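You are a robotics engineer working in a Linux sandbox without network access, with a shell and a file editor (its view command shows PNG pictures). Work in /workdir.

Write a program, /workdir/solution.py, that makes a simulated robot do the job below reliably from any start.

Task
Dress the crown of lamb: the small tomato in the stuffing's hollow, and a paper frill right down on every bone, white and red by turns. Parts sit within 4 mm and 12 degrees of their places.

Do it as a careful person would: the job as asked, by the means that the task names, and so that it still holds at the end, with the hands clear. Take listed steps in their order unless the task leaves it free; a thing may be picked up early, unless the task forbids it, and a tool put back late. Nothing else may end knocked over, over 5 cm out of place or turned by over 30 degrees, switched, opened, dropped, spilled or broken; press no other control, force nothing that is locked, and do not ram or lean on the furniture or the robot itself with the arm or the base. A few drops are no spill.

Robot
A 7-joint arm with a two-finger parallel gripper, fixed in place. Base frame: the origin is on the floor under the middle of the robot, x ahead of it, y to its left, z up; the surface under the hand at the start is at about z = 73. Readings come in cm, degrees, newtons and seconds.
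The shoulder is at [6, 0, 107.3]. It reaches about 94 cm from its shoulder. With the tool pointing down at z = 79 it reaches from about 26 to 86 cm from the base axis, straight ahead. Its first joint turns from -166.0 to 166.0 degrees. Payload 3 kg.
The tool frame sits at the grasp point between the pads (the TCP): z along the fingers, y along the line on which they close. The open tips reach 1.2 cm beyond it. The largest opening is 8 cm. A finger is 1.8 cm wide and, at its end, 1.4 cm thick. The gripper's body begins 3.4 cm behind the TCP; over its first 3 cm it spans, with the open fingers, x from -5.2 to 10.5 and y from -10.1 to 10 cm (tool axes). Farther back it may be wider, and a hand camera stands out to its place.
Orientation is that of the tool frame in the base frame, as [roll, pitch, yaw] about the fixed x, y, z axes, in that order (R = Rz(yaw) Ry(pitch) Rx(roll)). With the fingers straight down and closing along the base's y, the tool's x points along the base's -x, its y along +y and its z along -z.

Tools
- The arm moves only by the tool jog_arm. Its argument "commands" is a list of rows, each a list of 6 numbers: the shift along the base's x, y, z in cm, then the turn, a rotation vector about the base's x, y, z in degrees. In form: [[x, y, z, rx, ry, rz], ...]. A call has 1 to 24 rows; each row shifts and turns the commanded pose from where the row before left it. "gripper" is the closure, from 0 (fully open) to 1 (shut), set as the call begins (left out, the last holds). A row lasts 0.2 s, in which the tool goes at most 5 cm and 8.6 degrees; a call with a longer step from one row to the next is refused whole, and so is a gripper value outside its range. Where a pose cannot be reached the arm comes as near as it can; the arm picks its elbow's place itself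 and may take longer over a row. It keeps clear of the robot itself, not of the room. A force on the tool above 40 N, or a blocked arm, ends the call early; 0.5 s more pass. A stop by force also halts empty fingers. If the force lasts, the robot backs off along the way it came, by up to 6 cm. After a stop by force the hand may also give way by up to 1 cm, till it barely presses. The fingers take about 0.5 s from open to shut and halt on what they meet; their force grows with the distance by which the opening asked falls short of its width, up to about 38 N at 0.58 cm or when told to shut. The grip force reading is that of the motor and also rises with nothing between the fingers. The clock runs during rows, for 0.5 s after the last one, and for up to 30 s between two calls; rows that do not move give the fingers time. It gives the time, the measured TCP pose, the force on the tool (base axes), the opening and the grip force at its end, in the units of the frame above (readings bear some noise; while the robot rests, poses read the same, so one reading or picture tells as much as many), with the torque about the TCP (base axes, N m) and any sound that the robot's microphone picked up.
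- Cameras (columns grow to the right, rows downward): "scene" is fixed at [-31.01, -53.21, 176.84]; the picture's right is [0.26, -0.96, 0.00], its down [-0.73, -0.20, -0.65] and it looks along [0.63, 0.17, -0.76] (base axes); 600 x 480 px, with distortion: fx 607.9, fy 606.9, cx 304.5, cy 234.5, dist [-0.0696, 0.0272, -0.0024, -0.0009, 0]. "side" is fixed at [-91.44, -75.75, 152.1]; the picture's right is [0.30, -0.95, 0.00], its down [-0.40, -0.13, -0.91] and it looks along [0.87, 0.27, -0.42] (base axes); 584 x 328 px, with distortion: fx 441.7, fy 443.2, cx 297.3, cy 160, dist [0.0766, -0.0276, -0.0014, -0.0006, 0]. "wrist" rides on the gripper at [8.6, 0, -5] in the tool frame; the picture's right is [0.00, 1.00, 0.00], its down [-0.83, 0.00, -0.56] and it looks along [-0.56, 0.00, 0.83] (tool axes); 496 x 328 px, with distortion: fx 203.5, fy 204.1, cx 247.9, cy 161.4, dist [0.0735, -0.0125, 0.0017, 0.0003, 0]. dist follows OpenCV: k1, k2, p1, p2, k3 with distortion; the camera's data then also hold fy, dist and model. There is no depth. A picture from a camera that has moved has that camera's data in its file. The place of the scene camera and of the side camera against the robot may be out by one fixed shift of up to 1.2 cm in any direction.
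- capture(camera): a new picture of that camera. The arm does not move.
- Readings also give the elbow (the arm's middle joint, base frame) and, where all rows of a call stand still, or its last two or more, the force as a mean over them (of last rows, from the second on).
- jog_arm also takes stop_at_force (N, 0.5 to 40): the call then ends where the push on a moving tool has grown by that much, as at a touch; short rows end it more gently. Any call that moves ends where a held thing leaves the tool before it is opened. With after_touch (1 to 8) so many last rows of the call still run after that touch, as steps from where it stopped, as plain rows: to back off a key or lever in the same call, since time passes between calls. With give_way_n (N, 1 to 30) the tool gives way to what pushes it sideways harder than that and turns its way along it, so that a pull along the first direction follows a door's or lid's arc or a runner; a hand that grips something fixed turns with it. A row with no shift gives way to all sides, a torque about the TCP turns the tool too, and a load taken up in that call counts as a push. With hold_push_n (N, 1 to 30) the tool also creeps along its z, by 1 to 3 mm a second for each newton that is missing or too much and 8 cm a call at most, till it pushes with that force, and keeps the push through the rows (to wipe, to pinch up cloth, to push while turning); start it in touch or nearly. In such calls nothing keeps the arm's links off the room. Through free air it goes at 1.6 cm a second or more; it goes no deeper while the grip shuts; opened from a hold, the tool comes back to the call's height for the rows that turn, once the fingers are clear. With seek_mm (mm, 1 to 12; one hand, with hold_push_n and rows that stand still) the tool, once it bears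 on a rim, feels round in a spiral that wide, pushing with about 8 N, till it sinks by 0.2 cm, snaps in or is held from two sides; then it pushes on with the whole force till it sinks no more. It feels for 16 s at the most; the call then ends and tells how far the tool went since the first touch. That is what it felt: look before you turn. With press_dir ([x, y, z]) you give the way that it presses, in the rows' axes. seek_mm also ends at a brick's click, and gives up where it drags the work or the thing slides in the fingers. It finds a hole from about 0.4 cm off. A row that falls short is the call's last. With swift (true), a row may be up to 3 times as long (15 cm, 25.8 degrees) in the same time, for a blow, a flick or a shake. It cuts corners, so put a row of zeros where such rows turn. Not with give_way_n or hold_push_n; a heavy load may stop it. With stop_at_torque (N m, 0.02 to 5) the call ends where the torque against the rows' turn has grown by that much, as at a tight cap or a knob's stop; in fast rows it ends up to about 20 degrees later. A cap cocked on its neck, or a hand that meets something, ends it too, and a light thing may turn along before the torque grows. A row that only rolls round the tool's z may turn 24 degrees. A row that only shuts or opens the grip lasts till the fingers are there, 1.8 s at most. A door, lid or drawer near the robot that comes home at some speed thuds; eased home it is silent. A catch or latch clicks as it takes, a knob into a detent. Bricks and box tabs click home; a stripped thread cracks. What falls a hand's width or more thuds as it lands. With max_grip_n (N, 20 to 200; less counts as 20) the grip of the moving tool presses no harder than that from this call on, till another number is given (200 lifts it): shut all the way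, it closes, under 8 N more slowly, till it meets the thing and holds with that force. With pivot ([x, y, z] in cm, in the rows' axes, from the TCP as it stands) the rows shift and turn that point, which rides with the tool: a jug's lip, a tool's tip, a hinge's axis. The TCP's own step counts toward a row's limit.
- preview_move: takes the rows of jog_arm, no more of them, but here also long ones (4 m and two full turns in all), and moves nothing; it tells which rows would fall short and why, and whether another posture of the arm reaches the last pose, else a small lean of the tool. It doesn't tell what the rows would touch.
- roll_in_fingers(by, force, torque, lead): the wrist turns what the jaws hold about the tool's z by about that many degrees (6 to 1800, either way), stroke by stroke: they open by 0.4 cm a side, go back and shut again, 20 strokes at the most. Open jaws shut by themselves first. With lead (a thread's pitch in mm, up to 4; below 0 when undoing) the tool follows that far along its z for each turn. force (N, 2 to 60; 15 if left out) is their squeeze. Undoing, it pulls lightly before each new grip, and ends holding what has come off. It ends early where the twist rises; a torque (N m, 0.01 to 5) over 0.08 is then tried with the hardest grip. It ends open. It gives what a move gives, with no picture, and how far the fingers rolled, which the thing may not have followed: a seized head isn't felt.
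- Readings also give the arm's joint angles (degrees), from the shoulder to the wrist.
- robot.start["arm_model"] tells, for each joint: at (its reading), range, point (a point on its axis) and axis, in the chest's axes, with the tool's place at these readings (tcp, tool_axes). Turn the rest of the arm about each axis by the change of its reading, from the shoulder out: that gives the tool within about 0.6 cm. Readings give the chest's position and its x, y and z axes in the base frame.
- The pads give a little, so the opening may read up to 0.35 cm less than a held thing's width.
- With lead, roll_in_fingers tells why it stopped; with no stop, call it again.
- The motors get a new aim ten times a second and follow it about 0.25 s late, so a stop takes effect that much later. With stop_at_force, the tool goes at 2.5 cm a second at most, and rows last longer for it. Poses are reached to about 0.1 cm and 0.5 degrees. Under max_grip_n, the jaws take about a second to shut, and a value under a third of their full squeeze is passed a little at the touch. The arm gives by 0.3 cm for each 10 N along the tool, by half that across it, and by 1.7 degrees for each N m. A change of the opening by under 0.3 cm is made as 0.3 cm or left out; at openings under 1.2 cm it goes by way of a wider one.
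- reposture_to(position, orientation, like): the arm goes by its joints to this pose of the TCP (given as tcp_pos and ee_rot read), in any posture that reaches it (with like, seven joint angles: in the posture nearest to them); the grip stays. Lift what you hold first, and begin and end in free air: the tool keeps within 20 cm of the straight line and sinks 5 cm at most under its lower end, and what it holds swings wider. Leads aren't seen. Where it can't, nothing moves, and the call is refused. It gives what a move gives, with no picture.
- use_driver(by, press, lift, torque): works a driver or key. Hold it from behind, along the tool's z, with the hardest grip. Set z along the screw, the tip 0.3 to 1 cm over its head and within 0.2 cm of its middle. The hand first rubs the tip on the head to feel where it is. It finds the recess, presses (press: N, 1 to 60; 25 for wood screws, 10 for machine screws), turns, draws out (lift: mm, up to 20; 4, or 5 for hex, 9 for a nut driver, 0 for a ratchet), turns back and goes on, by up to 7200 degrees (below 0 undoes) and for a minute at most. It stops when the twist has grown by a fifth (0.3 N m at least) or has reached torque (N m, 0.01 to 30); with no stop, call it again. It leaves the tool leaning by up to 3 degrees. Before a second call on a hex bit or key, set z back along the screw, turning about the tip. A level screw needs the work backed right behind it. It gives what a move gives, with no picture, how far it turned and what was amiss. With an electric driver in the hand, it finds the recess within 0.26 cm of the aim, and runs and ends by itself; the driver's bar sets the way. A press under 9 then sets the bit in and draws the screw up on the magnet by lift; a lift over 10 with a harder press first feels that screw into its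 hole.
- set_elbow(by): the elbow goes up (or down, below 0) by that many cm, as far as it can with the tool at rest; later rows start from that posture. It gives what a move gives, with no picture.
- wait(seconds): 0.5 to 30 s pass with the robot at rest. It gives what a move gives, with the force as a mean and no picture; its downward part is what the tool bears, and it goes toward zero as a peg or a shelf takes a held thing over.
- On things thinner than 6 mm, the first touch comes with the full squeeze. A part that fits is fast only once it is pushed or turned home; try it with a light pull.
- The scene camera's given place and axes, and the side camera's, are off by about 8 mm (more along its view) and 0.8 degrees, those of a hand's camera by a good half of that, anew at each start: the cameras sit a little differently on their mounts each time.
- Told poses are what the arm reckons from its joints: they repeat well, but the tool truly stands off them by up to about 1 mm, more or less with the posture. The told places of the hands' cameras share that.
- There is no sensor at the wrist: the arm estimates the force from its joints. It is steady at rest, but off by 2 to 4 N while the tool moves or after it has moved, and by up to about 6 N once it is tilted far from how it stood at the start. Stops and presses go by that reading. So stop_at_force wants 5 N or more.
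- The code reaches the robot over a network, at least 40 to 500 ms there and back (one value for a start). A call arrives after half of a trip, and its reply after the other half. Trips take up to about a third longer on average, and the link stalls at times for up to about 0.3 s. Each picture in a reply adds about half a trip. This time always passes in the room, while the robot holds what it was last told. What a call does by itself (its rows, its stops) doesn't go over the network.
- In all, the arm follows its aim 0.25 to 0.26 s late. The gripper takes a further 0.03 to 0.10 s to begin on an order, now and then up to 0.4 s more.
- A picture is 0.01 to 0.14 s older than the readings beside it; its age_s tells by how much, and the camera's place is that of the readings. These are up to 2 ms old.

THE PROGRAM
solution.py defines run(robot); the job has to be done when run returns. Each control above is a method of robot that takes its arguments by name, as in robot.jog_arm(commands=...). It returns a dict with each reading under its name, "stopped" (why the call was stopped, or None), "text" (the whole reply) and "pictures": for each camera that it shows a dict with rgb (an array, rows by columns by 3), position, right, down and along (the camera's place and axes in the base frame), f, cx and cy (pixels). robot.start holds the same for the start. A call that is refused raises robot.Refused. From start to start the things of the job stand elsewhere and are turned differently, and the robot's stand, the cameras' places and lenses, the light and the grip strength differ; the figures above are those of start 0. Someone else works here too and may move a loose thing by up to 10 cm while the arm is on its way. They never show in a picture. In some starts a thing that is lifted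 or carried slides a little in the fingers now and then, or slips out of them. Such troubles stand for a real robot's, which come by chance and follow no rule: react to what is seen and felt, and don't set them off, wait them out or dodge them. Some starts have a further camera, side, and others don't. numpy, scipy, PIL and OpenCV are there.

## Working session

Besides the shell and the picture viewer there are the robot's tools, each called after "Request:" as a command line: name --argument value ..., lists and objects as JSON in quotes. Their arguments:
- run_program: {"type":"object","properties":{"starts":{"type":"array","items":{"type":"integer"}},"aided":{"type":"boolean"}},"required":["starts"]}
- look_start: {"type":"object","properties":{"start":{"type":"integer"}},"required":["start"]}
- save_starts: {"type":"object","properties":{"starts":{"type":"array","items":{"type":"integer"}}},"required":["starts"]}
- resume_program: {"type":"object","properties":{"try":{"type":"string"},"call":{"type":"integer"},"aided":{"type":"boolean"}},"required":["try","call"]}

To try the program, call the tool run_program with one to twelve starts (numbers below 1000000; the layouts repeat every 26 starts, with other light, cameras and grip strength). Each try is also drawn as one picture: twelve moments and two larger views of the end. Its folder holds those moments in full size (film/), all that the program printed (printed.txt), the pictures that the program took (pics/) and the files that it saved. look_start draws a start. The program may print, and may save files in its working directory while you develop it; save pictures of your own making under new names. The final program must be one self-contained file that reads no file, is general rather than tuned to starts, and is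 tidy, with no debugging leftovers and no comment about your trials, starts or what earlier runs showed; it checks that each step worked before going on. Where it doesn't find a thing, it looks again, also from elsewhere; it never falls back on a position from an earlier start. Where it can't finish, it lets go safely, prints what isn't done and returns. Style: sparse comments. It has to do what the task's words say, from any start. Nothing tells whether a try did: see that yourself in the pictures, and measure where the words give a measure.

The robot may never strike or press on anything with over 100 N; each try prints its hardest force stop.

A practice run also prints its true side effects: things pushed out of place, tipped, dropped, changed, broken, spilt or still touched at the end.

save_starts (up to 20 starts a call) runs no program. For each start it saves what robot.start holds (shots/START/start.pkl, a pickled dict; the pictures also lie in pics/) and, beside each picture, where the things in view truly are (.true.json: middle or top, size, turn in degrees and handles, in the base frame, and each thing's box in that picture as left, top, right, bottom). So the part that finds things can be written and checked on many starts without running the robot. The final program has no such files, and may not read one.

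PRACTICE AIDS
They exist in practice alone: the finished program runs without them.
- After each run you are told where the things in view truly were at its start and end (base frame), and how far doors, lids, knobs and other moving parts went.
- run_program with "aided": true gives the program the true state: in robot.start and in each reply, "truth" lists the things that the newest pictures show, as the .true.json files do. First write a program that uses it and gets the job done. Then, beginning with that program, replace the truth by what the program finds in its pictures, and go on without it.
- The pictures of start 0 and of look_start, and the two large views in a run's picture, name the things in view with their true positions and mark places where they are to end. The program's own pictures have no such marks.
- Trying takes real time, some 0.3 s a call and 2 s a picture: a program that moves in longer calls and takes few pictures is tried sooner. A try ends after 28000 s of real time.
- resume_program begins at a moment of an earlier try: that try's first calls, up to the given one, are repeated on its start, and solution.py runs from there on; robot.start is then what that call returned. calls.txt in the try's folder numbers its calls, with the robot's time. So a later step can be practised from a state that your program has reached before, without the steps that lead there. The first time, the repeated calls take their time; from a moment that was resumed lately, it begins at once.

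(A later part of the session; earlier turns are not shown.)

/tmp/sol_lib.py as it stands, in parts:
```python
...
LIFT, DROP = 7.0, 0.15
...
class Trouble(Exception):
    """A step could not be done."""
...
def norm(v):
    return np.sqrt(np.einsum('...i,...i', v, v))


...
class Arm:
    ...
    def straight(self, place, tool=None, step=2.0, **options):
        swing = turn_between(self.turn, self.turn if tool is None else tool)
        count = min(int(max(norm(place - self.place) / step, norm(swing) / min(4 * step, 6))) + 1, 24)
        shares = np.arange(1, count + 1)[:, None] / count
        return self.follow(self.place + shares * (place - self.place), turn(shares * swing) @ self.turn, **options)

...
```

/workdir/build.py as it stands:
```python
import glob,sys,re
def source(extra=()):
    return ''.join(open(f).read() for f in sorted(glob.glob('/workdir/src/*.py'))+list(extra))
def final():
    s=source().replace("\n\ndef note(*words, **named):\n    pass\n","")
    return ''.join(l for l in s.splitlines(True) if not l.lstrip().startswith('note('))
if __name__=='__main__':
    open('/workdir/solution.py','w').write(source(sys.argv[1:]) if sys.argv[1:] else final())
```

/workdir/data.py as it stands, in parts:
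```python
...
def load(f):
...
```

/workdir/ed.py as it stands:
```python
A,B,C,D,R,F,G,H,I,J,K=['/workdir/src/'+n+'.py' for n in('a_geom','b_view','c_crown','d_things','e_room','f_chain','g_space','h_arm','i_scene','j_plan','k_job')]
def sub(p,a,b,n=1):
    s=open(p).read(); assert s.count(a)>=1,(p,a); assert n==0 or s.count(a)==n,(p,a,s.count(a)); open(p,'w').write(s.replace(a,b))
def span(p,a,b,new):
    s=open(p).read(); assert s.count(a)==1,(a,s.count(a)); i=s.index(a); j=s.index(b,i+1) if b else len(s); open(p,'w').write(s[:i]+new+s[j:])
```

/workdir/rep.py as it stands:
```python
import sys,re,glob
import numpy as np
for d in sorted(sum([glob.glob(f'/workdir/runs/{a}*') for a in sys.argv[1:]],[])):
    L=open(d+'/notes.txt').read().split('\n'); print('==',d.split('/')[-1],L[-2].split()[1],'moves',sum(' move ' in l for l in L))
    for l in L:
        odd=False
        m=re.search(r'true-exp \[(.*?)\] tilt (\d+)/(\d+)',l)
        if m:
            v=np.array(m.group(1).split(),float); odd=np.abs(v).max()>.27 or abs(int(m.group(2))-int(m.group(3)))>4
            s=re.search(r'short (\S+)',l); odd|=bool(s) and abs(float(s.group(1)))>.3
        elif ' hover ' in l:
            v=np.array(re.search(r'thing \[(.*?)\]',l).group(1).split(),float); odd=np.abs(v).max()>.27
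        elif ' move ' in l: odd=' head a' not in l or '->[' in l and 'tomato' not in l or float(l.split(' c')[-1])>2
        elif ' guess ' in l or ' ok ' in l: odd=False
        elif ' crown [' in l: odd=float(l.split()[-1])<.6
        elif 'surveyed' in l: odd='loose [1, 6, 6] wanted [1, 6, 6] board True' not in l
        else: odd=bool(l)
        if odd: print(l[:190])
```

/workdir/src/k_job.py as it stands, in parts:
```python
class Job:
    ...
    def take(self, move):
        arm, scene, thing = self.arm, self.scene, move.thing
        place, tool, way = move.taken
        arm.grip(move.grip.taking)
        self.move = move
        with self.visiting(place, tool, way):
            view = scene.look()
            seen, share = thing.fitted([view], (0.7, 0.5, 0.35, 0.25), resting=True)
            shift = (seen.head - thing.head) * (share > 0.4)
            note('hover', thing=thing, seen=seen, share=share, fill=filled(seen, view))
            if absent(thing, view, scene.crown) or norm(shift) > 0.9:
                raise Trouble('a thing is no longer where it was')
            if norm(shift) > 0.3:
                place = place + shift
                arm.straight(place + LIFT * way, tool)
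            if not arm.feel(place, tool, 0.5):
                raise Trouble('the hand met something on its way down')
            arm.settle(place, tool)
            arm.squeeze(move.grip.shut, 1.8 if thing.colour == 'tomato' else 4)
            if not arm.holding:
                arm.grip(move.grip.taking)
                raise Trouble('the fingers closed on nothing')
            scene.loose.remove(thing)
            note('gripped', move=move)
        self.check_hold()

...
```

Request:
run_program --starts '[1,9,16,22]' --aided true

```text
start 1: the program ran to its end; ended at 1384 s after 779 calls; force stops 0; side effects: none; picture: runs/036_start1/film.png
truly, at the start (base frame, cm): paper frill middle [22.8, 61.8, 76.4], turned 135.0 degrees; paper frill middle [34.0, 72.3, 76.4], turned 120.0 degrees; paper frill middle [26.7, 57.8, 76.4], turned 135.0 degrees; paper frill middle [34.9, 66.0, 76.4], turned 135.0 degrees; paper frill middle [28.0, 42.7, 75.4], turned 3.0 degrees; paper frill middle [38.9, 62.1, 76.4], turned 135.0 degrees; paper frill middle [26.9, 65.9, 76.4], turned 135.0 degrees; paper frill middle [40.3, 79.0, 75.4], turned -40.0 degrees; paper frill middle [30.8, 61.9, 76.4], turned 135.0 degrees; paper frill middle [46.8, 71.2, 75.4], turned 126.0 degrees; paper frill middle [35.8, 53.7, 75.4], turned 35.0 degrees; paper frill middle [44.1, 66.8, 76.4], turned 151.0 degrees; small tomato middle [67.1, 35.4, 74.8], turned 162.0 degrees; lamb crown roast middle [51.3, 47.0, 80.5], turned -45.0 degrees; frill board middle [32.9, 64.0, 74.3], turned -45.0 degrees; serving platter middle [51.3, 47.0, 74.0], turned 135.0 degrees
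truly, at the end (base frame, cm): paper frill middle [43.3, 49.3, 86.7], turned -171.0 degrees; paper frill middle [59.3, 49.2, 86.7], turned 44.0 degrees; paper frill middle [49.2, 55.1, 86.7], turned 60.0 degrees; paper frill middle [53.5, 55.0, 86.7], turned -113.0 degrees; paper frill middle [45.5, 41.2, 86.7], turned -75.0 degrees; paper frill middle [45.6, 52.8, 86.7], turned -178.0 degrees; paper frill middle [57.2, 52.8, 86.7], turned 44.0 degrees; paper frill middle [49.2, 39.1, 86.7], turned 78.0 degrees; paper frill middle [53.5, 39.0, 86.7], turned 129.0 degrees; paper frill middle [43.3, 45.0, 86.7], turned 8.0 degrees; paper frill middle [59.3, 44.9, 86.7], turned -8.0 degrees; paper frill middle [57.1, 41.3, 86.7], turned 106.0 degrees; small tomato middle [51.3, 47.1, 83.9], turned 42.0 degrees; lamb crown roast middle [51.3, 47.0, 80.5], turned -45.0 degrees; frill board middle [32.9, 64.0, 74.3], turned -45.0 degrees; serving platter middle [51.3, 47.0, 74.0], turned 135.0 degrees
Looking again: a thing slipped out of the fingers.
Looking again: a thing slipped out of the fingers.
Looking again: a thing slipped out of the fingers.
Looking again: a thing slipped out of the fingers.
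The crown is dressed.

start 9: the program ran to its end; ended at 1386 s after 697 calls; force stops 0; side effects: none; picture: runs/036_start9/film.png
truly, at the start (base frame, cm): paper frill middle [56.3, 26.0, 76.4], turned 90.0 degrees; paper frill middle [66.6, 26.9, 76.4], turned 24.0 degrees; paper frill middle [56.4, 20.4, 76.4], turned 90.0 degrees; paper frill middle [68.0, 20.5, 76.4], turned 90.0 degrees; paper frill middle [45.5, 5.5, 75.4], turned 60.0 degrees; paper frill middle [68.0, 14.9, 76.4], turned 90.0 degrees; paper frill middle [46.0, 24.2, 75.4], turned 97.0 degrees; paper frill middle [68.4, 34.1, 75.4], turned -76.0 degrees; paper frill middle [62.2, 20.5, 76.4], turned 90.0 degrees; paper frill middle [73.8, 20.6, 76.4], turned 90.0 degrees; paper frill middle [62.2, 14.9, 76.4], turned 90.0 degrees; paper frill middle [73.8, 15.0, 76.4], turned 90.0 degrees; small tomato middle [45.6, -13.6, 74.8], turned 80.0 degrees; lamb crown roast middle [64.5, -3.0, 80.5], turned -90.0 degrees
truly, at the end (base frame, cm): paper frill middle [57.4, -7.1, 86.7], turned -105.0 degrees; paper frill middle [60.6, -10.2, 86.7], turned 122.0 degrees; paper frill middle [64.6, 5.3, 86.7], turned 61.0 degrees; paper frill middle [60.5, 4.2, 86.7], turned 153.0 degrees; paper frill middle [57.4, 1.2, 86.7], turned -29.0 degrees; paper frill middle [68.8, -10.1, 86.7], turned 167.0 degrees; paper frill middle [64.6, -11.3, 86.7], turned 157.0 degrees; paper frill middle [56.4, -3.0, 86.7], turned -92.0 degrees; paper frill middle [71.8, 1.1, 86.7], turned 69.0 degrees; paper frill middle [72.9, -3.0, 86.7], turned 74.0 degrees; paper frill middle [71.8, -7.1, 86.7], turned -163.0 degrees; paper frill middle [68.7, 4.2, 86.7], turned 11.0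 degrees; small tomato middle [64.8, -3.0, 83.9], turned 147.0 degrees; lamb crown roast middle [64.6, -3.0, 80.5], turned -90.0 degrees
Looking again: a thing slipped out of the fingers.
Looking again: a thing slipped out of the fingers.
Looking again: a thing slipped out of the fingers.
The crown is dressed.

start 16: the program ran to its end; ended at 1346 s after 767 calls; force stops 0; side effects: none; picture: runs/036_start16/film.png
truly, at the start (base frame, cm): paper frill middle [53.5, 22.2, 76.4], turned 88.0 degrees; paper frill middle [70.1, 28.9, 75.4], turned 67.0 degrees; paper frill middle [53.3, 16.6, 76.4], turned 88.0 degrees; paper frill middle [64.9, 16.3, 76.4], turned 88.0 degrees; paper frill middle [53.1, 11.0, 76.4], turned 88.0 degrees; paper frill middle [64.7, 10.7, 76.4], turned 88.0 degrees; paper frill middle [59.3, 30.6, 75.4], turned -13.0 degrees; paper frill middle [77.6, 27.8, 75.4], turned -3.0 degrees; paper frill middle [59.1, 16.4, 76.4], turned 88.0 degrees; paper frill middle [70.7, 16.1, 76.4], turned 88.0 degrees; paper frill middle [57.9, 9.0, 76.4], turned 118.0 degrees; paper frill middle [70.5, 10.5, 76.4], turned 88.0 degrees; small tomato middle [55.9, -27.6, 74.8], turned 57.0 degrees; lamb crown roast middle [64.5, -8.0, 80.5], turned -90.0 degrees; serving platter middle [64.5, -8.0, 74.0], turned 90.0 degrees; drip cup middle [53.7, -36.1, 74.8], turned 90.0 degrees
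truly, at the end (base frame, cm): paper frill middle [64.5, -16.2, 86.7], turned -38.0 degrees; paper frill middle [68.7, -15.1, 86.7], turned -36.0 degrees; paper frill middle [71.7, -12.1, 86.7], turned 87.0 degrees; paper frill middle [60.4, -0.8, 86.7], turned 166.0 degrees; paper frill middle [57.3, -12.1, 86.7], turned 44.0 degrees; paper frill middle [68.7, -0.9, 86.7], turned 111.0 degrees; paper frill middle [57.3, -3.8, 86.7], turned -162.0 degrees; paper frill middle [56.4, -8.1, 86.7], turned 12.0 degrees; paper frill middle [71.7, -3.9, 86.7], turned -154.0 degrees; paper frill middle [60.5, -15.0, 86.7], turned 59.0 degrees; paper frill middle [64.6, 0.3, 86.7], turned -15.0 degrees; paper frill middle [72.8, -7.9, 86.7], turned -25.0 degrees; small tomato middle [64.5, -7.9, 83.9], turned -124.0 degrees; lamb crown roast middle [64.5, -8.0, 80.5], turned -90.0 degrees; serving platter middle [64.5, -8.0, 74.0], turned 90.0 degrees; drip cup middle [53.7, -36.1, 74.8], turned 90.0 degrees
Looking again: a thing slipped out of the fingers.
Looking again: a thing slipped out of the fingers.
Looking again: a thing slipped out of the fingers.
Looking again: a thing slipped out of the fingers.
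The crown is dressed.

start 22: the program ran to its end; ended at 1648 s after 991 calls; force stops 0; side effects: none; picture: runs/036_start22/film.png
truly, at the start (base frame, cm): paper frill middle [26.3, 65.3, 76.4], turned 135.0 degrees; paper frill middle [34.5, 73.5, 76.4], turned 135.0 degrees; paper frill middle [23.2, 52.9, 75.4], turned 64.0 degrees; paper frill middle [38.5, 69.6, 76.4], turned 135.0 degrees; paper frill middle [35.2, 49.6, 74.1], turned -97.0 degrees; paper frill middle [42.4, 65.6, 76.4], turned 135.0 degrees; paper frill middle [30.4, 69.4, 76.4], turned 135.0 degrees; paper frill middle [26.2, 74.5, 75.4], turned -89.0 degrees; paper frill middle [33.9, 64.3, 76.4], turned -137.0 degrees; paper frill middle [40.9, 73.3, 76.4], turned -91.0 degrees; paper frill middle [40.0, 59.9, 76.4], turned -59.0 degrees; paper frill middle [46.5, 69.7, 76.4], turned 135.0 degrees; small tomato middle [51.1, 26.4, 74.8], turned -87.0 degrees; lamb crown roast middle [54.8, 50.6, 80.5], turned -45.0 degrees
truly, at the end (base frame, cm): paper frill middle [52.6, 58.6, 86.7], turned 159.0 degrees; paper frill middle [52.6, 42.6, 86.7], turned -174.0 degrees; paper frill middle [56.9, 42.5, 86.7], turned 148.0 degrees; paper frill middle [46.8, 48.4, 86.7], turned -149.0 degrees; paper frill middle [60.7, 56.4, 86.7], turned 43.0 degrees; paper frill middle [48.9, 56.4, 86.7], turned 167.0 degrees; paper frill middle [48.9, 44.7, 86.7], turned -135.0 degrees; paper frill middle [56.8, 58.5, 86.7], turned 133.0 degrees; paper frill middle [46.8, 52.7, 86.7], turned -77.0 degrees; paper frill middle [60.6, 44.6, 86.7], turned 96.0 degrees; paper frill middle [62.7, 48.3, 86.7], turned -46.0 degrees; paper frill middle [62.6, 52.7,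 86.7], turned -143.0 degrees; small tomato middle [54.7, 50.5, 83.9], turned 56.0 degrees; lamb crown roast middle [54.8, 50.6, 80.5], turned -45.0 degrees
Looking again: a thing slipped out of the fingers.
Looking again: a thing slipped out of the fingers.
Looking again: a thing slipped out of the fingers.
Looking again: no free way leads there.
Looking again: a thing slipped out of the fingers.
Looking again: the arm was stopped on its way.
The crown is dressed.
```

```bash
cd /workdir && python rep.py 036_start22 | grep -v "row 1[0-9]: the force\|examined white.* 0.[23][0-9]*$" | cut -c1-170; grep -B3 "stopped on its way" runs/032_start33/notes.txt | cut -c1-170; python - <<'E'
import glob,re,numpy as np
rows=[]
for f in sorted(glob.glob('/workdir/runs/0[1-3]*/notes.txt')):
    if int(f.split('/')[-2][:3])<19: continue
    last=''
    for l in open(f):
        if ' move ' in l: last=l
        m=re.search(r'hover thing \[(.*?)\] seen \[(.*?)\] share (\S+)',l)
        if m:
            a,b=[np.array(m.group(i).split(),float)[:2] for i in (1,2)]; s=float(m.group(3))
            rows.append((f.split('/')[-2],l.split()[0],np.hypot(*a),np.hypot(*b),np.hypot(*(a-b)),s,' '.join(last.split()[3:4]+re.findall(r'(?:head|tube|skew\S+) a\S+ t\S+',last))))
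print(len(rows)); A=np.array([r[2:6] for r in rows]); ok=A[:,0]<1
print('prior err',np.percentile(A[ok,0],[50,90,99,100]).round(2),'seen err',np.percentile(A[ok,1],[50,90,99,100]).round(2))
for r in rows:
    if r[4]>.25 or r[2]>.25: print(r[0],r[1],np.round(r[2:6],2),r[6])
E
```

```text
== 036_start22 t1637/1204 moves 21
  77 t107/90   examined white [35.  49.7 74.3] [ 0.82 -0.55  0.16] 0.66
  77 t107/90 SAB {1: 'out', 6: 'near', 8: 'out', 10: 'out'}
   call 122 jog_arm None at [58.1, 38.07, 94.96] ['heard: thud']
 115 t199/156 SAB out [58.1  38.07 94.96]
 115 t199/156 TROUBLE a thing slipped out of the fingers
 199 t301/230   examined white [35.  49.6 74.1] [ 0.82 -0.55  0.12] 0.64
 207 t315/237   examined white [61.9 31.9 74.1] [-0.46  0.88  0.12] 0.56
 207 t315/237 surveyed loose [0, 6, 6] wanted [0, 6, 6] board True clutter 551
 286 t467/350 move white [61.9 31.9 74.1] ax[-0.46  0.88  0.12] head a-75 t8/8 ->[55.1 10.6 74.2] c3.5
   call 295 jog_arm None at [59.65, 37.51, 87.12] ['heard: thud']
 290 t489/360 SAB near [59.65 37.51 87.12]
 290 t489/360 TROUBLE a thing slipped out of the fingers
 375 t601/433   examined white [35.  49.6 74.2] [ 0.83 -0.54  0.12] 0.65
 384 t617/441   examined white [60.3 35.9 74.1] [-0.52  0.85  0.12] 0.59
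 384 t617/441 surveyed loose [0, 2, 6] wanted [0, 2, 6] board True clutter 496
 384 t617/446 move white [35.  49.6 74.2] ax[ 0.83 -0.54  0.12] head a90 t7/7 ->[21.9 48.  74.2] c3.8
 405 t660/469   examined white [21.7 48.  74.3] [ 0.5  -0.84  0.22] 0.74
 411 t681/480 gripped true-exp [-0.31  0.04 -0.01] tilt 83/78 gap 2.39 f 7.3
   call 421 jog_arm None at [65.92, 47.17, 95.46] ['heard: thud']
 411 t696/492 SAB out [65.92 47.17 95.46]
 411 t696/492 TROUBLE a thing slipped out of the fingers
 496 t799/581   examined white [60.4 36.  74.1] [-0.49  0.86  0.12] 0.44
 508 t825/593   examined white [65.7 47.8 75.6] [ 0.91 -0.08  0.41] 0.57
 508 t825/593 surveyed loose [0, 2, 6] wanted [0, 2, 6] board True clutter 593
 508 t825/598 move white [65.7 47.8 75.6] ax[ 0.91 -0.08  0.41] head a53 t19/39 ->11 c2.4
 514 t849/611 TROUBLE no free way leads there
 605 t984/709   examined white [60.3 35.9 74.1] [-0.52  0.85  0.12] 0.62
 605 t984/709 surveyed loose [0, 2, 6] wanted [0, 2, 6] board True clutter 457
   call 619 jog_arm None at [67.29, 47.15, 94.96] ['heard: thud']
 610 t1015/728 SAB out [67.29 47.15 94.96]
 610 t1015/728 TROUBLE a thing slipped out of the fingers
 696 t1120/803   examined white [75.  49.5 74.1] [-0.97 -0.19  0.12] 0.58
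 704 t1135/811   examined white [60.3 35.9 74.1] [-0.51  0.85  0.12] 0.61
 704 t1135/811 surveyed loose [0, 2, 6] wanted [0, 2, 6] board True clutter 537
 704 t1135/816 move white [60.3 35.9 74.1] ax[-0.51  0.85  0.12] tube a-90 t7/7 ->[26.3 46.6 74.2] c4.5
 728 t1186/844   examined white [26.1 46.4 74.1] [-0.99 -0.03  0.12] 0.6
 748 t1224/893 move white [75.  49.5 74.1] ax[-0.97 -0.19  0.12] skew-76 a5 t36/7 ->[55.9  9.2 74.2] c9.6
   call 761 jog_arm stopped in row 11: the held thing left the tool; at [60.67, 13.83, 95.46] ['heard: thud']
 753 t1272/916 TROUBLE the arm was stopped on its way
 835 t1371/995   examined white [58.6 17.6 74.3] [0.76 0.62 0.17] 0.63
 835 t1371/996 surveyed loose [0, 1, 6] wanted [0, 1, 6] board True clutter 531
 835 t1371/1000 move white [58.6 17.6 74.3] ax[0.76 0.62 0.17] head a-60 t20/45 ->1 c2.6
 704 t1109/959 hover thing [ 0.28 -0.    0.  ] seen [0.11 0.01 0.  ] share 0.6 fill 1.0
 704 t1114/961 gripped true-exp [ 0.2   0.17 -0.  ] tilt 0/0 gap 2.45 f 10.0
   call 710 jog_arm stopped in row 4: the held thing left the tool;  at [47.48, 1.23, 96.98] ['heard: thud']
 704 t1122/968 TROUBLE the arm was stopped on its way
611
prior err [0.15 0.24 0.31 0.36] seen err [0.14 0.23 0.36 0.52]
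019_start11 180 [0.25 0.13 0.17 0.54] white head a10 t10/12
019_start13 75 [6.01 6.01 0.   0.  ] tomato head a15 t15/15
019_start13 385 [0.25 0.25 0.06 0.58] red head a-30 t30/32
019_start14 102 [0.27 0.18 0.17 0.52] white head a0 t0/16
019_start14 207 [0.28 0.15 0.15 0.43] white head a-38 t38/40
019_start14 226 [0.31 0.23 0.09 0.47] red head a0 t0/16
019_start14 285 [0.32 0.19 0.13 0.48] red head a0 t0/16
019_start15 202 [0.18 0.15 0.33 0.36] white head a-90 t7/7
019_start17 381 [0.26 0.27 0.01 0.58] red head a-38 t37/40
019_start2 340 [0.25 0.2  0.14 0.56] red head a-30 t30/30
020_start12 181 [0.16 0.52 0.46 0.42] white tube a-90 t7/7
020_start12 316 [0.29 0.27 0.19 0.6 ] red skew-39 a59 t32/21
020_start23 357 [0.08 0.39 0.31 0.46] white head a45 t45/32
020_start23 682 [0.31 0.21 0.11 0.62] red head a10 t10/13
027_start22 124 [5.25 4.88 1.   0.03] white head a0 t0/16
027_start23 232 [0.36 0.33 0.04 0.57] white head a-38 t42/40
027_start24 377 [0.25 0.09 0.16 0.48] red head a-30 t30/31
027_start24 396 [0.25 0.19 0.07 0.24] red head a-75 t8/8
027_start38 206 [0.17 0.42 0.39 0.45] white tube a-90 t7/7
032_start31 441 [1.36 1.07 0.29 0.37] white head a-90 t9/7
032_start32 75 [0.31 0.32 0.01 0.72] tomato head a0 t0/0
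032_start32 193 [0.3  0.31 0.02 0.79] tomato head a0 t0/0
032_start32 226 [0.29 0.29 0.12 0.24] white head a0 t0/16
032_start32 245 [0.3  0.26 0.14 0.26] white head a0 t0/16
032_start32 264 [0.28 0.18 0.13 0.48] white head a0 t0/16
032_start32 467 [0.27 0.26 0.04 0.44] white head a10 t10/13
032_start32 580 [0.3  0.19 0.13 0.48] white head a10 t10/13
032_start32 603 [0.29 0.14 0.17 0.21] white head a20 t20/16
032_start32 674 [0.28 0.16 0.13 0.68] red head a10 t10/15
032_start32 694 [0.33 0.08 0.36 0.21] red head a45 t45/49
032_start32 735 [0.31 0.36 0.07 0.63] red head a-38 t46/44
032_start33 541 [0.34 0.29 0.23 0.46] white head a-20 t20/8
032_start33 667 [0.28 0.12 0.16 0.66] red head a-10 t10/15
032_start33 683 [0.25 0.21 0.06 0.68] red head a-10 t10/14
032_start33 704 [0.28 0.11 0.17 0.6 ] red head a-10 t10/15
032_start33 798 [0.26 0.16 0.13 0.5 ] red head a30 t30/28
032_start33 836 [0.12 0.36 0.28 0.17] red skew7 a53 t53/53
032_start35 270 [0.32 0.34 0.02 0.52] white head a0 t0/16
032_start35 286 [0.28 0.26 0.02 0.51] white head a0 t0/16
032_start35 420 [0.26 0.2  0.06 0.56] white head a10 t10/13
032_start35 573 [0.31 0.23 0.09 0.47] red head a0 t0/16
032_start35 750 [0.28 0.2  0.09 0.66] red head a0 t0/16
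032_start35 785 [0.25 0.19 0.12 0.54] red head a-30 t30/27
035_start14 112 [0.27 0.12 0.15 0.52] white head a0 t0/16
035_start14 799 [0.26 0.21 0.16 0.49] white head a-53 t31/65
035_start14 860 [0.28 0.23 0.06 0.54] red head a0 t0/16
035_start14 1621 [35.87 35.79  0.12  0.72] white tube a-150 t42/30
035_start20 291 [0.06 0.37 0.34 0.53] white head a-38 t38/41
035_start20 1064 [0.26 0.22 0.04 0.56] red head a-38 t46/44
035_start7 767 [0.02 0.39 0.37 0.11] red skew7 a53 t53/53
035_start7 1378 [0.25 0.26 0.23 0.35] white skew16 a126 t25/43
036_start16 363 [0.15 0.15 0.28 0.25] white head a53 t53/63
036_start9 182 [0.25 0.13 0.2  0.47] white head a0 t0/16
036_start9 430 [0.13 0.48 0.43 0.27] white tube a165 t15/41
036_start9 456 [0.26 0.27 0.07 0.48] white head a60 t23/46
036_start9 567 [0.25 0.18 0.08 0.59] red head a0 t0/16
036_start9 602 [0.25 0.17 0.09 0.65] red head a0 t0/16
036_start9 618 [0.26 0.2  0.07 0.48] red head a0 t0/16
036_start9 640 [0.26 0.18 0.09 0.66] red head a0 t0/16
036_start9 664 [0.32 0.13 0.19 0.51] red head a-30 t30/32
```

```bash
cd /workdir && python - <<'E'
import glob,re,numpy as np
R=[]
for f in sorted(glob.glob('/workdir/runs/0[1-3]*/notes.txt')):
    if int(f.split('/')[-2][:3])<19: continue
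    for l in open(f):
        if ' move ' in l: last=l
        m=re.search(r'hover thing \[(.*?)\] seen \[(.*?)\] share (\S+)',l)
        if m:
            a,b=[np.array(m.group(i).split(),float)[:2] for i in (1,2)]
            t=float(re.search(r' t(\d+)/',last).group(1))
            if np.hypot(*a)<1 and 'tomato' not in last: R.append([*a,*b,float(m.group(3)),t,'ax[0. 0. 1.]' in last.replace('-0.','0.').replace('  ',' ').replace('[ ','[')])
R=np.array(R); a,b,s=R[:,:2],R[:,2:4],R[:,4]
for name,sel in (('all',s>-1),('upright t<25',(R[:,6]>0)&(R[:,5]<25)),('upright t>=25',(R[:,6]>0)&(R[:,5]>=25)),('lying',R[:,6]==0)):
  print(name,sel.sum(),'mean err',a[sel].mean(0).round(2),b[sel].mean(0).round(2))
  for w in (0,.3,.5,.7,1):
    e=np.hypot(*(a+w*(s>.4)[:,None]*(b-a))[sel].T); print('  ',w,np.percentile(e,[50,90,99,100]).round(3))
E
python - <<'E'
import glob,re,numpy as np
R=[]
for f in sorted(glob.glob('/workdir/runs/0[1-3]*/notes.txt')):
    if int(f.split('/')[-2][:3])<19: continue
    for l in open(f):
        m=re.search(r'arrived true-exp \[(.*?)\]',l)
        if m: R.append(np.array(m.group(1).split(),float))
R=np.array(R); R=R[np.abs(R).max(1)<1]; print(len(R),R.mean(0).round(2),R.std(0).round(2),np.percentile(np.abs(R),[90,99],axis=0).round(2))
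E
```

```text
all 557 mean err [0.01 0.  ] [ 0.   -0.01]
   0 [0.15  0.241 0.315 0.355]
   0.3 [0.144 0.226 0.297 0.348]
   0.5 [0.143 0.22  0.298 0.344]
   0.7 [0.141 0.221 0.311 0.39 ]
   1 [0.14  0.228 0.341 0.521]
upright t<25 0 mean err [nan nan] [nan nan]
513 [-0. -0.  0.] [0.12 0.05 0.08] [[0.2  0.08 0.11]
 [0.32 0.13 0.27]]<stdin>:14: RuntimeWarning: Mean of empty slice.
numpy/_core/_methods.py:136: RuntimeWarning: invalid value encountered in divide
  ret = um.true_divide(
Traceback (most recent call last):
  File "<stdin>", line 16, in <module>
IndexError: index -1 is out of bounds for axis 0 with size 0
```

```bash
cd /workdir && python - <<'E'
from ed import *
sub(K,"""norm(shift) > 0.9:
                raise Trouble('a thing is no longer where it was')
            if norm(shift) > 0.3:
                place = place + shift
                arm.straight(place + LIFT * way, tool)
""","""norm(shift) > 0.6:
                raise Trouble('a thing is no longer where it was')
            place = place + shift / 2
""")
E
python - <<'E'
import glob,pickle,numpy as np
for f in sorted(glob.glob('/workdir/runs/0[2-3]*/log.pkl')):
    n=f.split('/')[-2]
    if int(n[:3])<27 or n[:3] in('033','034'): continue
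    try: st,log=pickle.load(open(f,'rb'))
    except Exception as e: continue
    pics={e['n']:e for e in log if e['kind']=='pic'}; out=[]
    for e in log:
        if e['kind']=='note' and e['tag']==' ok tomato' and e['share']>.45:
            T={t['name']:t for t in pics[e['pic']]['truth']}
            if 'small tomato' in T and 'lamb crown roast' in T:
                d=np.array(T['small tomato']['centre'])-T['lamb crown roast']['centre']
                out.append(f"{np.hypot(*e['off'][:2]):.2f}/{np.hypot(*d[:2]):.2f}(e{np.hypot(*(e['off'][:2]-d[:2])):.2f},t{T['small tomato']['tilt']})")
    if out: print(n,' '.join(out[:2]),'...',out[-1])
E
```

```text
027_start21 0.06/0.10(e0.08,t1) 0.09/0.14(e0.10,t1) ... 0.07/0.10(e0.03,t1)
027_start22 0.26/0.32(e0.08,t0) 0.25/0.32(e0.09,t0) ... 0.23/0.20(e0.04,t1)
027_start23 0.18/0.22(e0.09,t1) 0.18/0.22(e0.10,t1) ... 0.16/0.14(e0.04,t1)
027_start24 0.12/0.10(e0.11,t1) 0.18/0.10(e0.08,t1) ... 0.19/0.10(e0.09,t1)
027_start27 0.09/0.10(e0.10,t1) 0.05/0.10(e0.10,t1) ... 0.05/0.10(e0.10,t1)
027_start29 0.20/0.22(e0.05,t1) 0.23/0.22(e0.04,t1) ... 0.23/0.22(e0.04,t1)
027_start30 0.21/0.14(e0.07,t1) 0.33/0.28(e0.06,t1) ... 0.33/0.28(e0.06,t1)
027_start38 0.12/0.10(e0.09,t1) 0.15/0.14(e0.01,t1) ... 0.15/0.14(e0.02,t1)
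032_start26 0.07/0.10(e0.03,t1) 0.07/0.10(e0.03,t1) ... 0.14/0.14(e0.05,t1)
032_start31 0.14/0.14(e0.01,t1) 0.14/0.14(e0.03,t1) ... 0.14/0.22(e0.09,t1)
032_start32 0.35/0.32(e0.04,t1) 0.34/0.20(e0.15,t1) ... 0.16/0.10(e0.08,t1)
032_start33 0.04/0.00(e0.04,t1) 0.05/0.00(e0.05,t1) ... 0.13/0.10(e0.15,t1)
032_start34 0.16/0.22(e0.08,t1) 0.15/0.22(e0.08,t1) ... 0.21/0.22(e0.02,t1)
032_start35 0.32/0.22(e0.10,t1) 0.31/0.22(e0.09,t1) ... 0.15/0.10(e0.06,t1)
035_start0 0.10/0.10(e0.01,t1) 0.10/0.10(e0.00,t1) ... 0.21/0.20(e0.17,t1)
035_start14 0.23/0.32(e0.09,t1) 0.24/0.32(e0.08,t0) ... 0.22/0.30(e0.08,t1)
035_start20 0.13/0.14(e0.01,t1) 0.12/0.14(e0.02,t1) ... 0.16/0.14(e0.05,t1)
035_start7 0.11/0.10(e0.02,t1) 0.11/0.10(e0.01,t1) ... 0.14/0.10(e0.06,t1)
036_start1 0.07/0.10(e0.07,t1) 0.07/0.10(e0.07,t1) ... 0.13/0.10(e0.09,t1)
036_start16 0.06/0.10(e0.08,t1) 0.06/0.10(e0.08,t1) ... 0.05/0.10(e0.10,t1)
036_start22 0.14/0.14(e0.00,t1) 0.16/0.14(e0.03,t1) ... 0.14/0.14(e0.01,t1)
036_start9 0.11/0.14(e0.08,t1) 0.09/0.14(e0.07,t1) ... 0.24/0.20(e0.05,t1)
```

```bash
cd /workdir && python - <<'E'
import glob,pickle,numpy as np
np.set_printoptions(precision=2,suppress=True,floatmode='fixed',sign=' ')
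rows=[]
for f in sorted(glob.glob('/workdir/runs/0[1-3]*/log.pkl')):
    n=f.split('/')[-2]
    if int(n[:3])<19 or n[:3] in('033','034'): continue
    try: st,log=pickle.load(open(f,'rb'))
    except Exception as e: continue
    pics={e['n']:e for e in log if e['kind']=='pic'}; mv=hv=None
    for e in log:
        if e['kind']!='note': continue
        if e['tag']=='move': mv=e['move'] if e['move']['thing']['colour']=='tomato' else None
        if e['tag']=='hover' and mv: hv=e
        if e['tag']==' ok tomato' and e['share']>.45 and mv and hv:
            T={t['name']:t for t in pics[e['pic']]['truth']}; H={t['name']:t for t in pics[hv['pic']]['truth']}
            if 'small tomato' in T and 'lamb crown roast' in T and 'small tomato' in H:
                d=(np.array(T['small tomato']['centre'])-T['lamb crown roast']['centre'])*[1,1,0]
                pe=(H['small tomato']['centre']-mv['thing']['head'])*[1,1,0]@mv['taken'][1]; se=(H['small tomato']['centre']-hv['seen']['head'])*[1,1,0]@mv['taken'][1]
                ce=(mv['goal']['head']-T['lamb crown roast']['centre'])*[1,1,0]@mv['left'][1]
                rows.append([*pe[:2],*se[:2],*ce[:2],*(d@mv['left'][1])[:2],*(e['off']*[1,1,0]@mv['left'][1])[:2],np.degrees(np.arccos(-mv['taken'][1][2,2]))])
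            mv=hv=None
R=np.array(rows); print(len(R),'cols pick x y, seen x y, crown x y, final x y, measured x y, tilt'); print(R.mean(0)); print(R.std(0))
C=np.corrcoef(R.T); print(C[6]); print(C[7]); print(C[8]); print(C[9])
print(R[np.hypot(R[:,6],R[:,7])>.21])
E
```

```text
47 cols pick x y, seen x y, crown x y, final x y, measured x y, tilt
[-0.00 -0.03 -0.06 -0.03  0.01 -0.01  0.03 -0.03 -0.01 -0.04  1.91]
[ 0.11  0.11  0.14  0.11  0.09  0.10  0.14  0.11  0.15  0.10  5.01]
[ 0.55 -0.03  0.39 -0.01  0.63 -0.21  1.00 -0.20  0.94 -0.09  0.09]
[ 0.22 -0.18  0.25 -0.12 -0.46  0.81 -0.20  1.00 -0.16  0.94  0.35]
[ 0.55 -0.03  0.37  0.01  0.62 -0.22  0.94 -0.16  1.00 -0.06  0.16]
[ 0.27 -0.20  0.27 -0.17 -0.40  0.85 -0.09  0.94 -0.06  1.00  0.27]
[[-0.01 -0.16 -0.07 -0.19  0.04 -0.15  0.13 -0.19  0.03 -0.14  0.00]
 [ 0.03  0.04 -0.04  0.02  0.10 -0.08  0.28 -0.14  0.21 -0.09  0.00]
 [-0.20 -0.06 -0.29 -0.07 -0.10 -0.03 -0.21 -0.07 -0.27 -0.08  0.00]
 [ 0.05 -0.02 -0.07  0.02  0.12 -0.07  0.19 -0.13  0.19 -0.14  0.00]
 [-0.14  0.01 -0.28 -0.03  0.12 -0.07  0.17 -0.22  0.16 -0.16  0.00]
 [ 0.07 -0.21 -0.03 -0.19  0.10 -0.17  0.13 -0.19  0.11 -0.22  0.00]
 [ 0.08 -0.01 -0.05  0.02  0.11 -0.06  0.28 -0.14  0.25 -0.07  0.00]
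 [ 0.08 -0.23  0.03 -0.21  0.09 -0.18  0.21 -0.07  0.14 -0.12  0.00]
 [-0.04  0.19 -0.11  0.16 -0.03  0.13 -0.19  0.13 -0.18  0.07  0.00]
 [-0.30 -0.08 -0.31 -0.06 -0.10  0.15 -0.31  0.06 -0.34  0.04  0.00]
 [ 0.24 -0.17  0.24 -0.19 -0.10  0.15  0.19  0.13  0.06  0.09  0.00]
 [ 0.04 -0.14  0.02 -0.07 -0.07  0.02 -0.01  0.22  0.04  0.16 15.00]
 [ 0.17  0.10  0.10  0.10  0.12 -0.09  0.18 -0.12  0.27 -0.15 15.00]
 [-0.24  0.03 -0.32  0.04 -0.13 -0.08 -0.19 -0.13 -0.25 -0.19  0.00]
 [-0.21  0.04 -0.29  0.03 -0.09 -0.12 -0.26 -0.15 -0.32 -0.21  0.00]
 [ 0.12  0.00  0.07 -0.01  0.17  0.03  0.31 -0.06  0.22 -0.02  0.00]]
```

```bash
cd /workdir && python build.py && python -c "import solution" && grep -c note solution.py; sed -n '/^class Job/,$p' solution.py | sed -n '22,50p'; cp solution.py /workdir/old/final_v1.py
```

```text
1
                arm.straight(out, tool, step=1.0)

    def take(self, move):
        arm, scene, thing = self.arm, self.scene, move.thing
        place, tool, way = move.taken
        arm.grip(move.grip.taking)
        self.move = move
        with self.visiting(place, tool, way):
            view = scene.look()
            seen, share = thing.fitted([view], (0.7, 0.5, 0.35, 0.25), resting=True)
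            shift = (seen.head - thing.head) * (share > 0.4)
            if absent(thing, view, scene.crown) or norm(shift) > 0.6:
                raise Trouble('a thing is no longer where it was')
            place = place + shift / 2
            if not arm.feel(place, tool, 0.5):
                raise Trouble('the hand met something on its way down')
            arm.settle(place, tool)
            arm.squeeze(move.grip.shut, 1.8 if thing.colour == 'tomato' else 4)
            if not arm.holding:
                arm.grip(move.grip.taking)
                raise Trouble('the fingers closed on nothing')
            scene.loose.remove(thing)
        self.check_hold()

    def check_hold(self):
        if not self.arm.holding:
            raise Trouble('a thing slipped out of the fingers')

    def check_crown(self, view):
```

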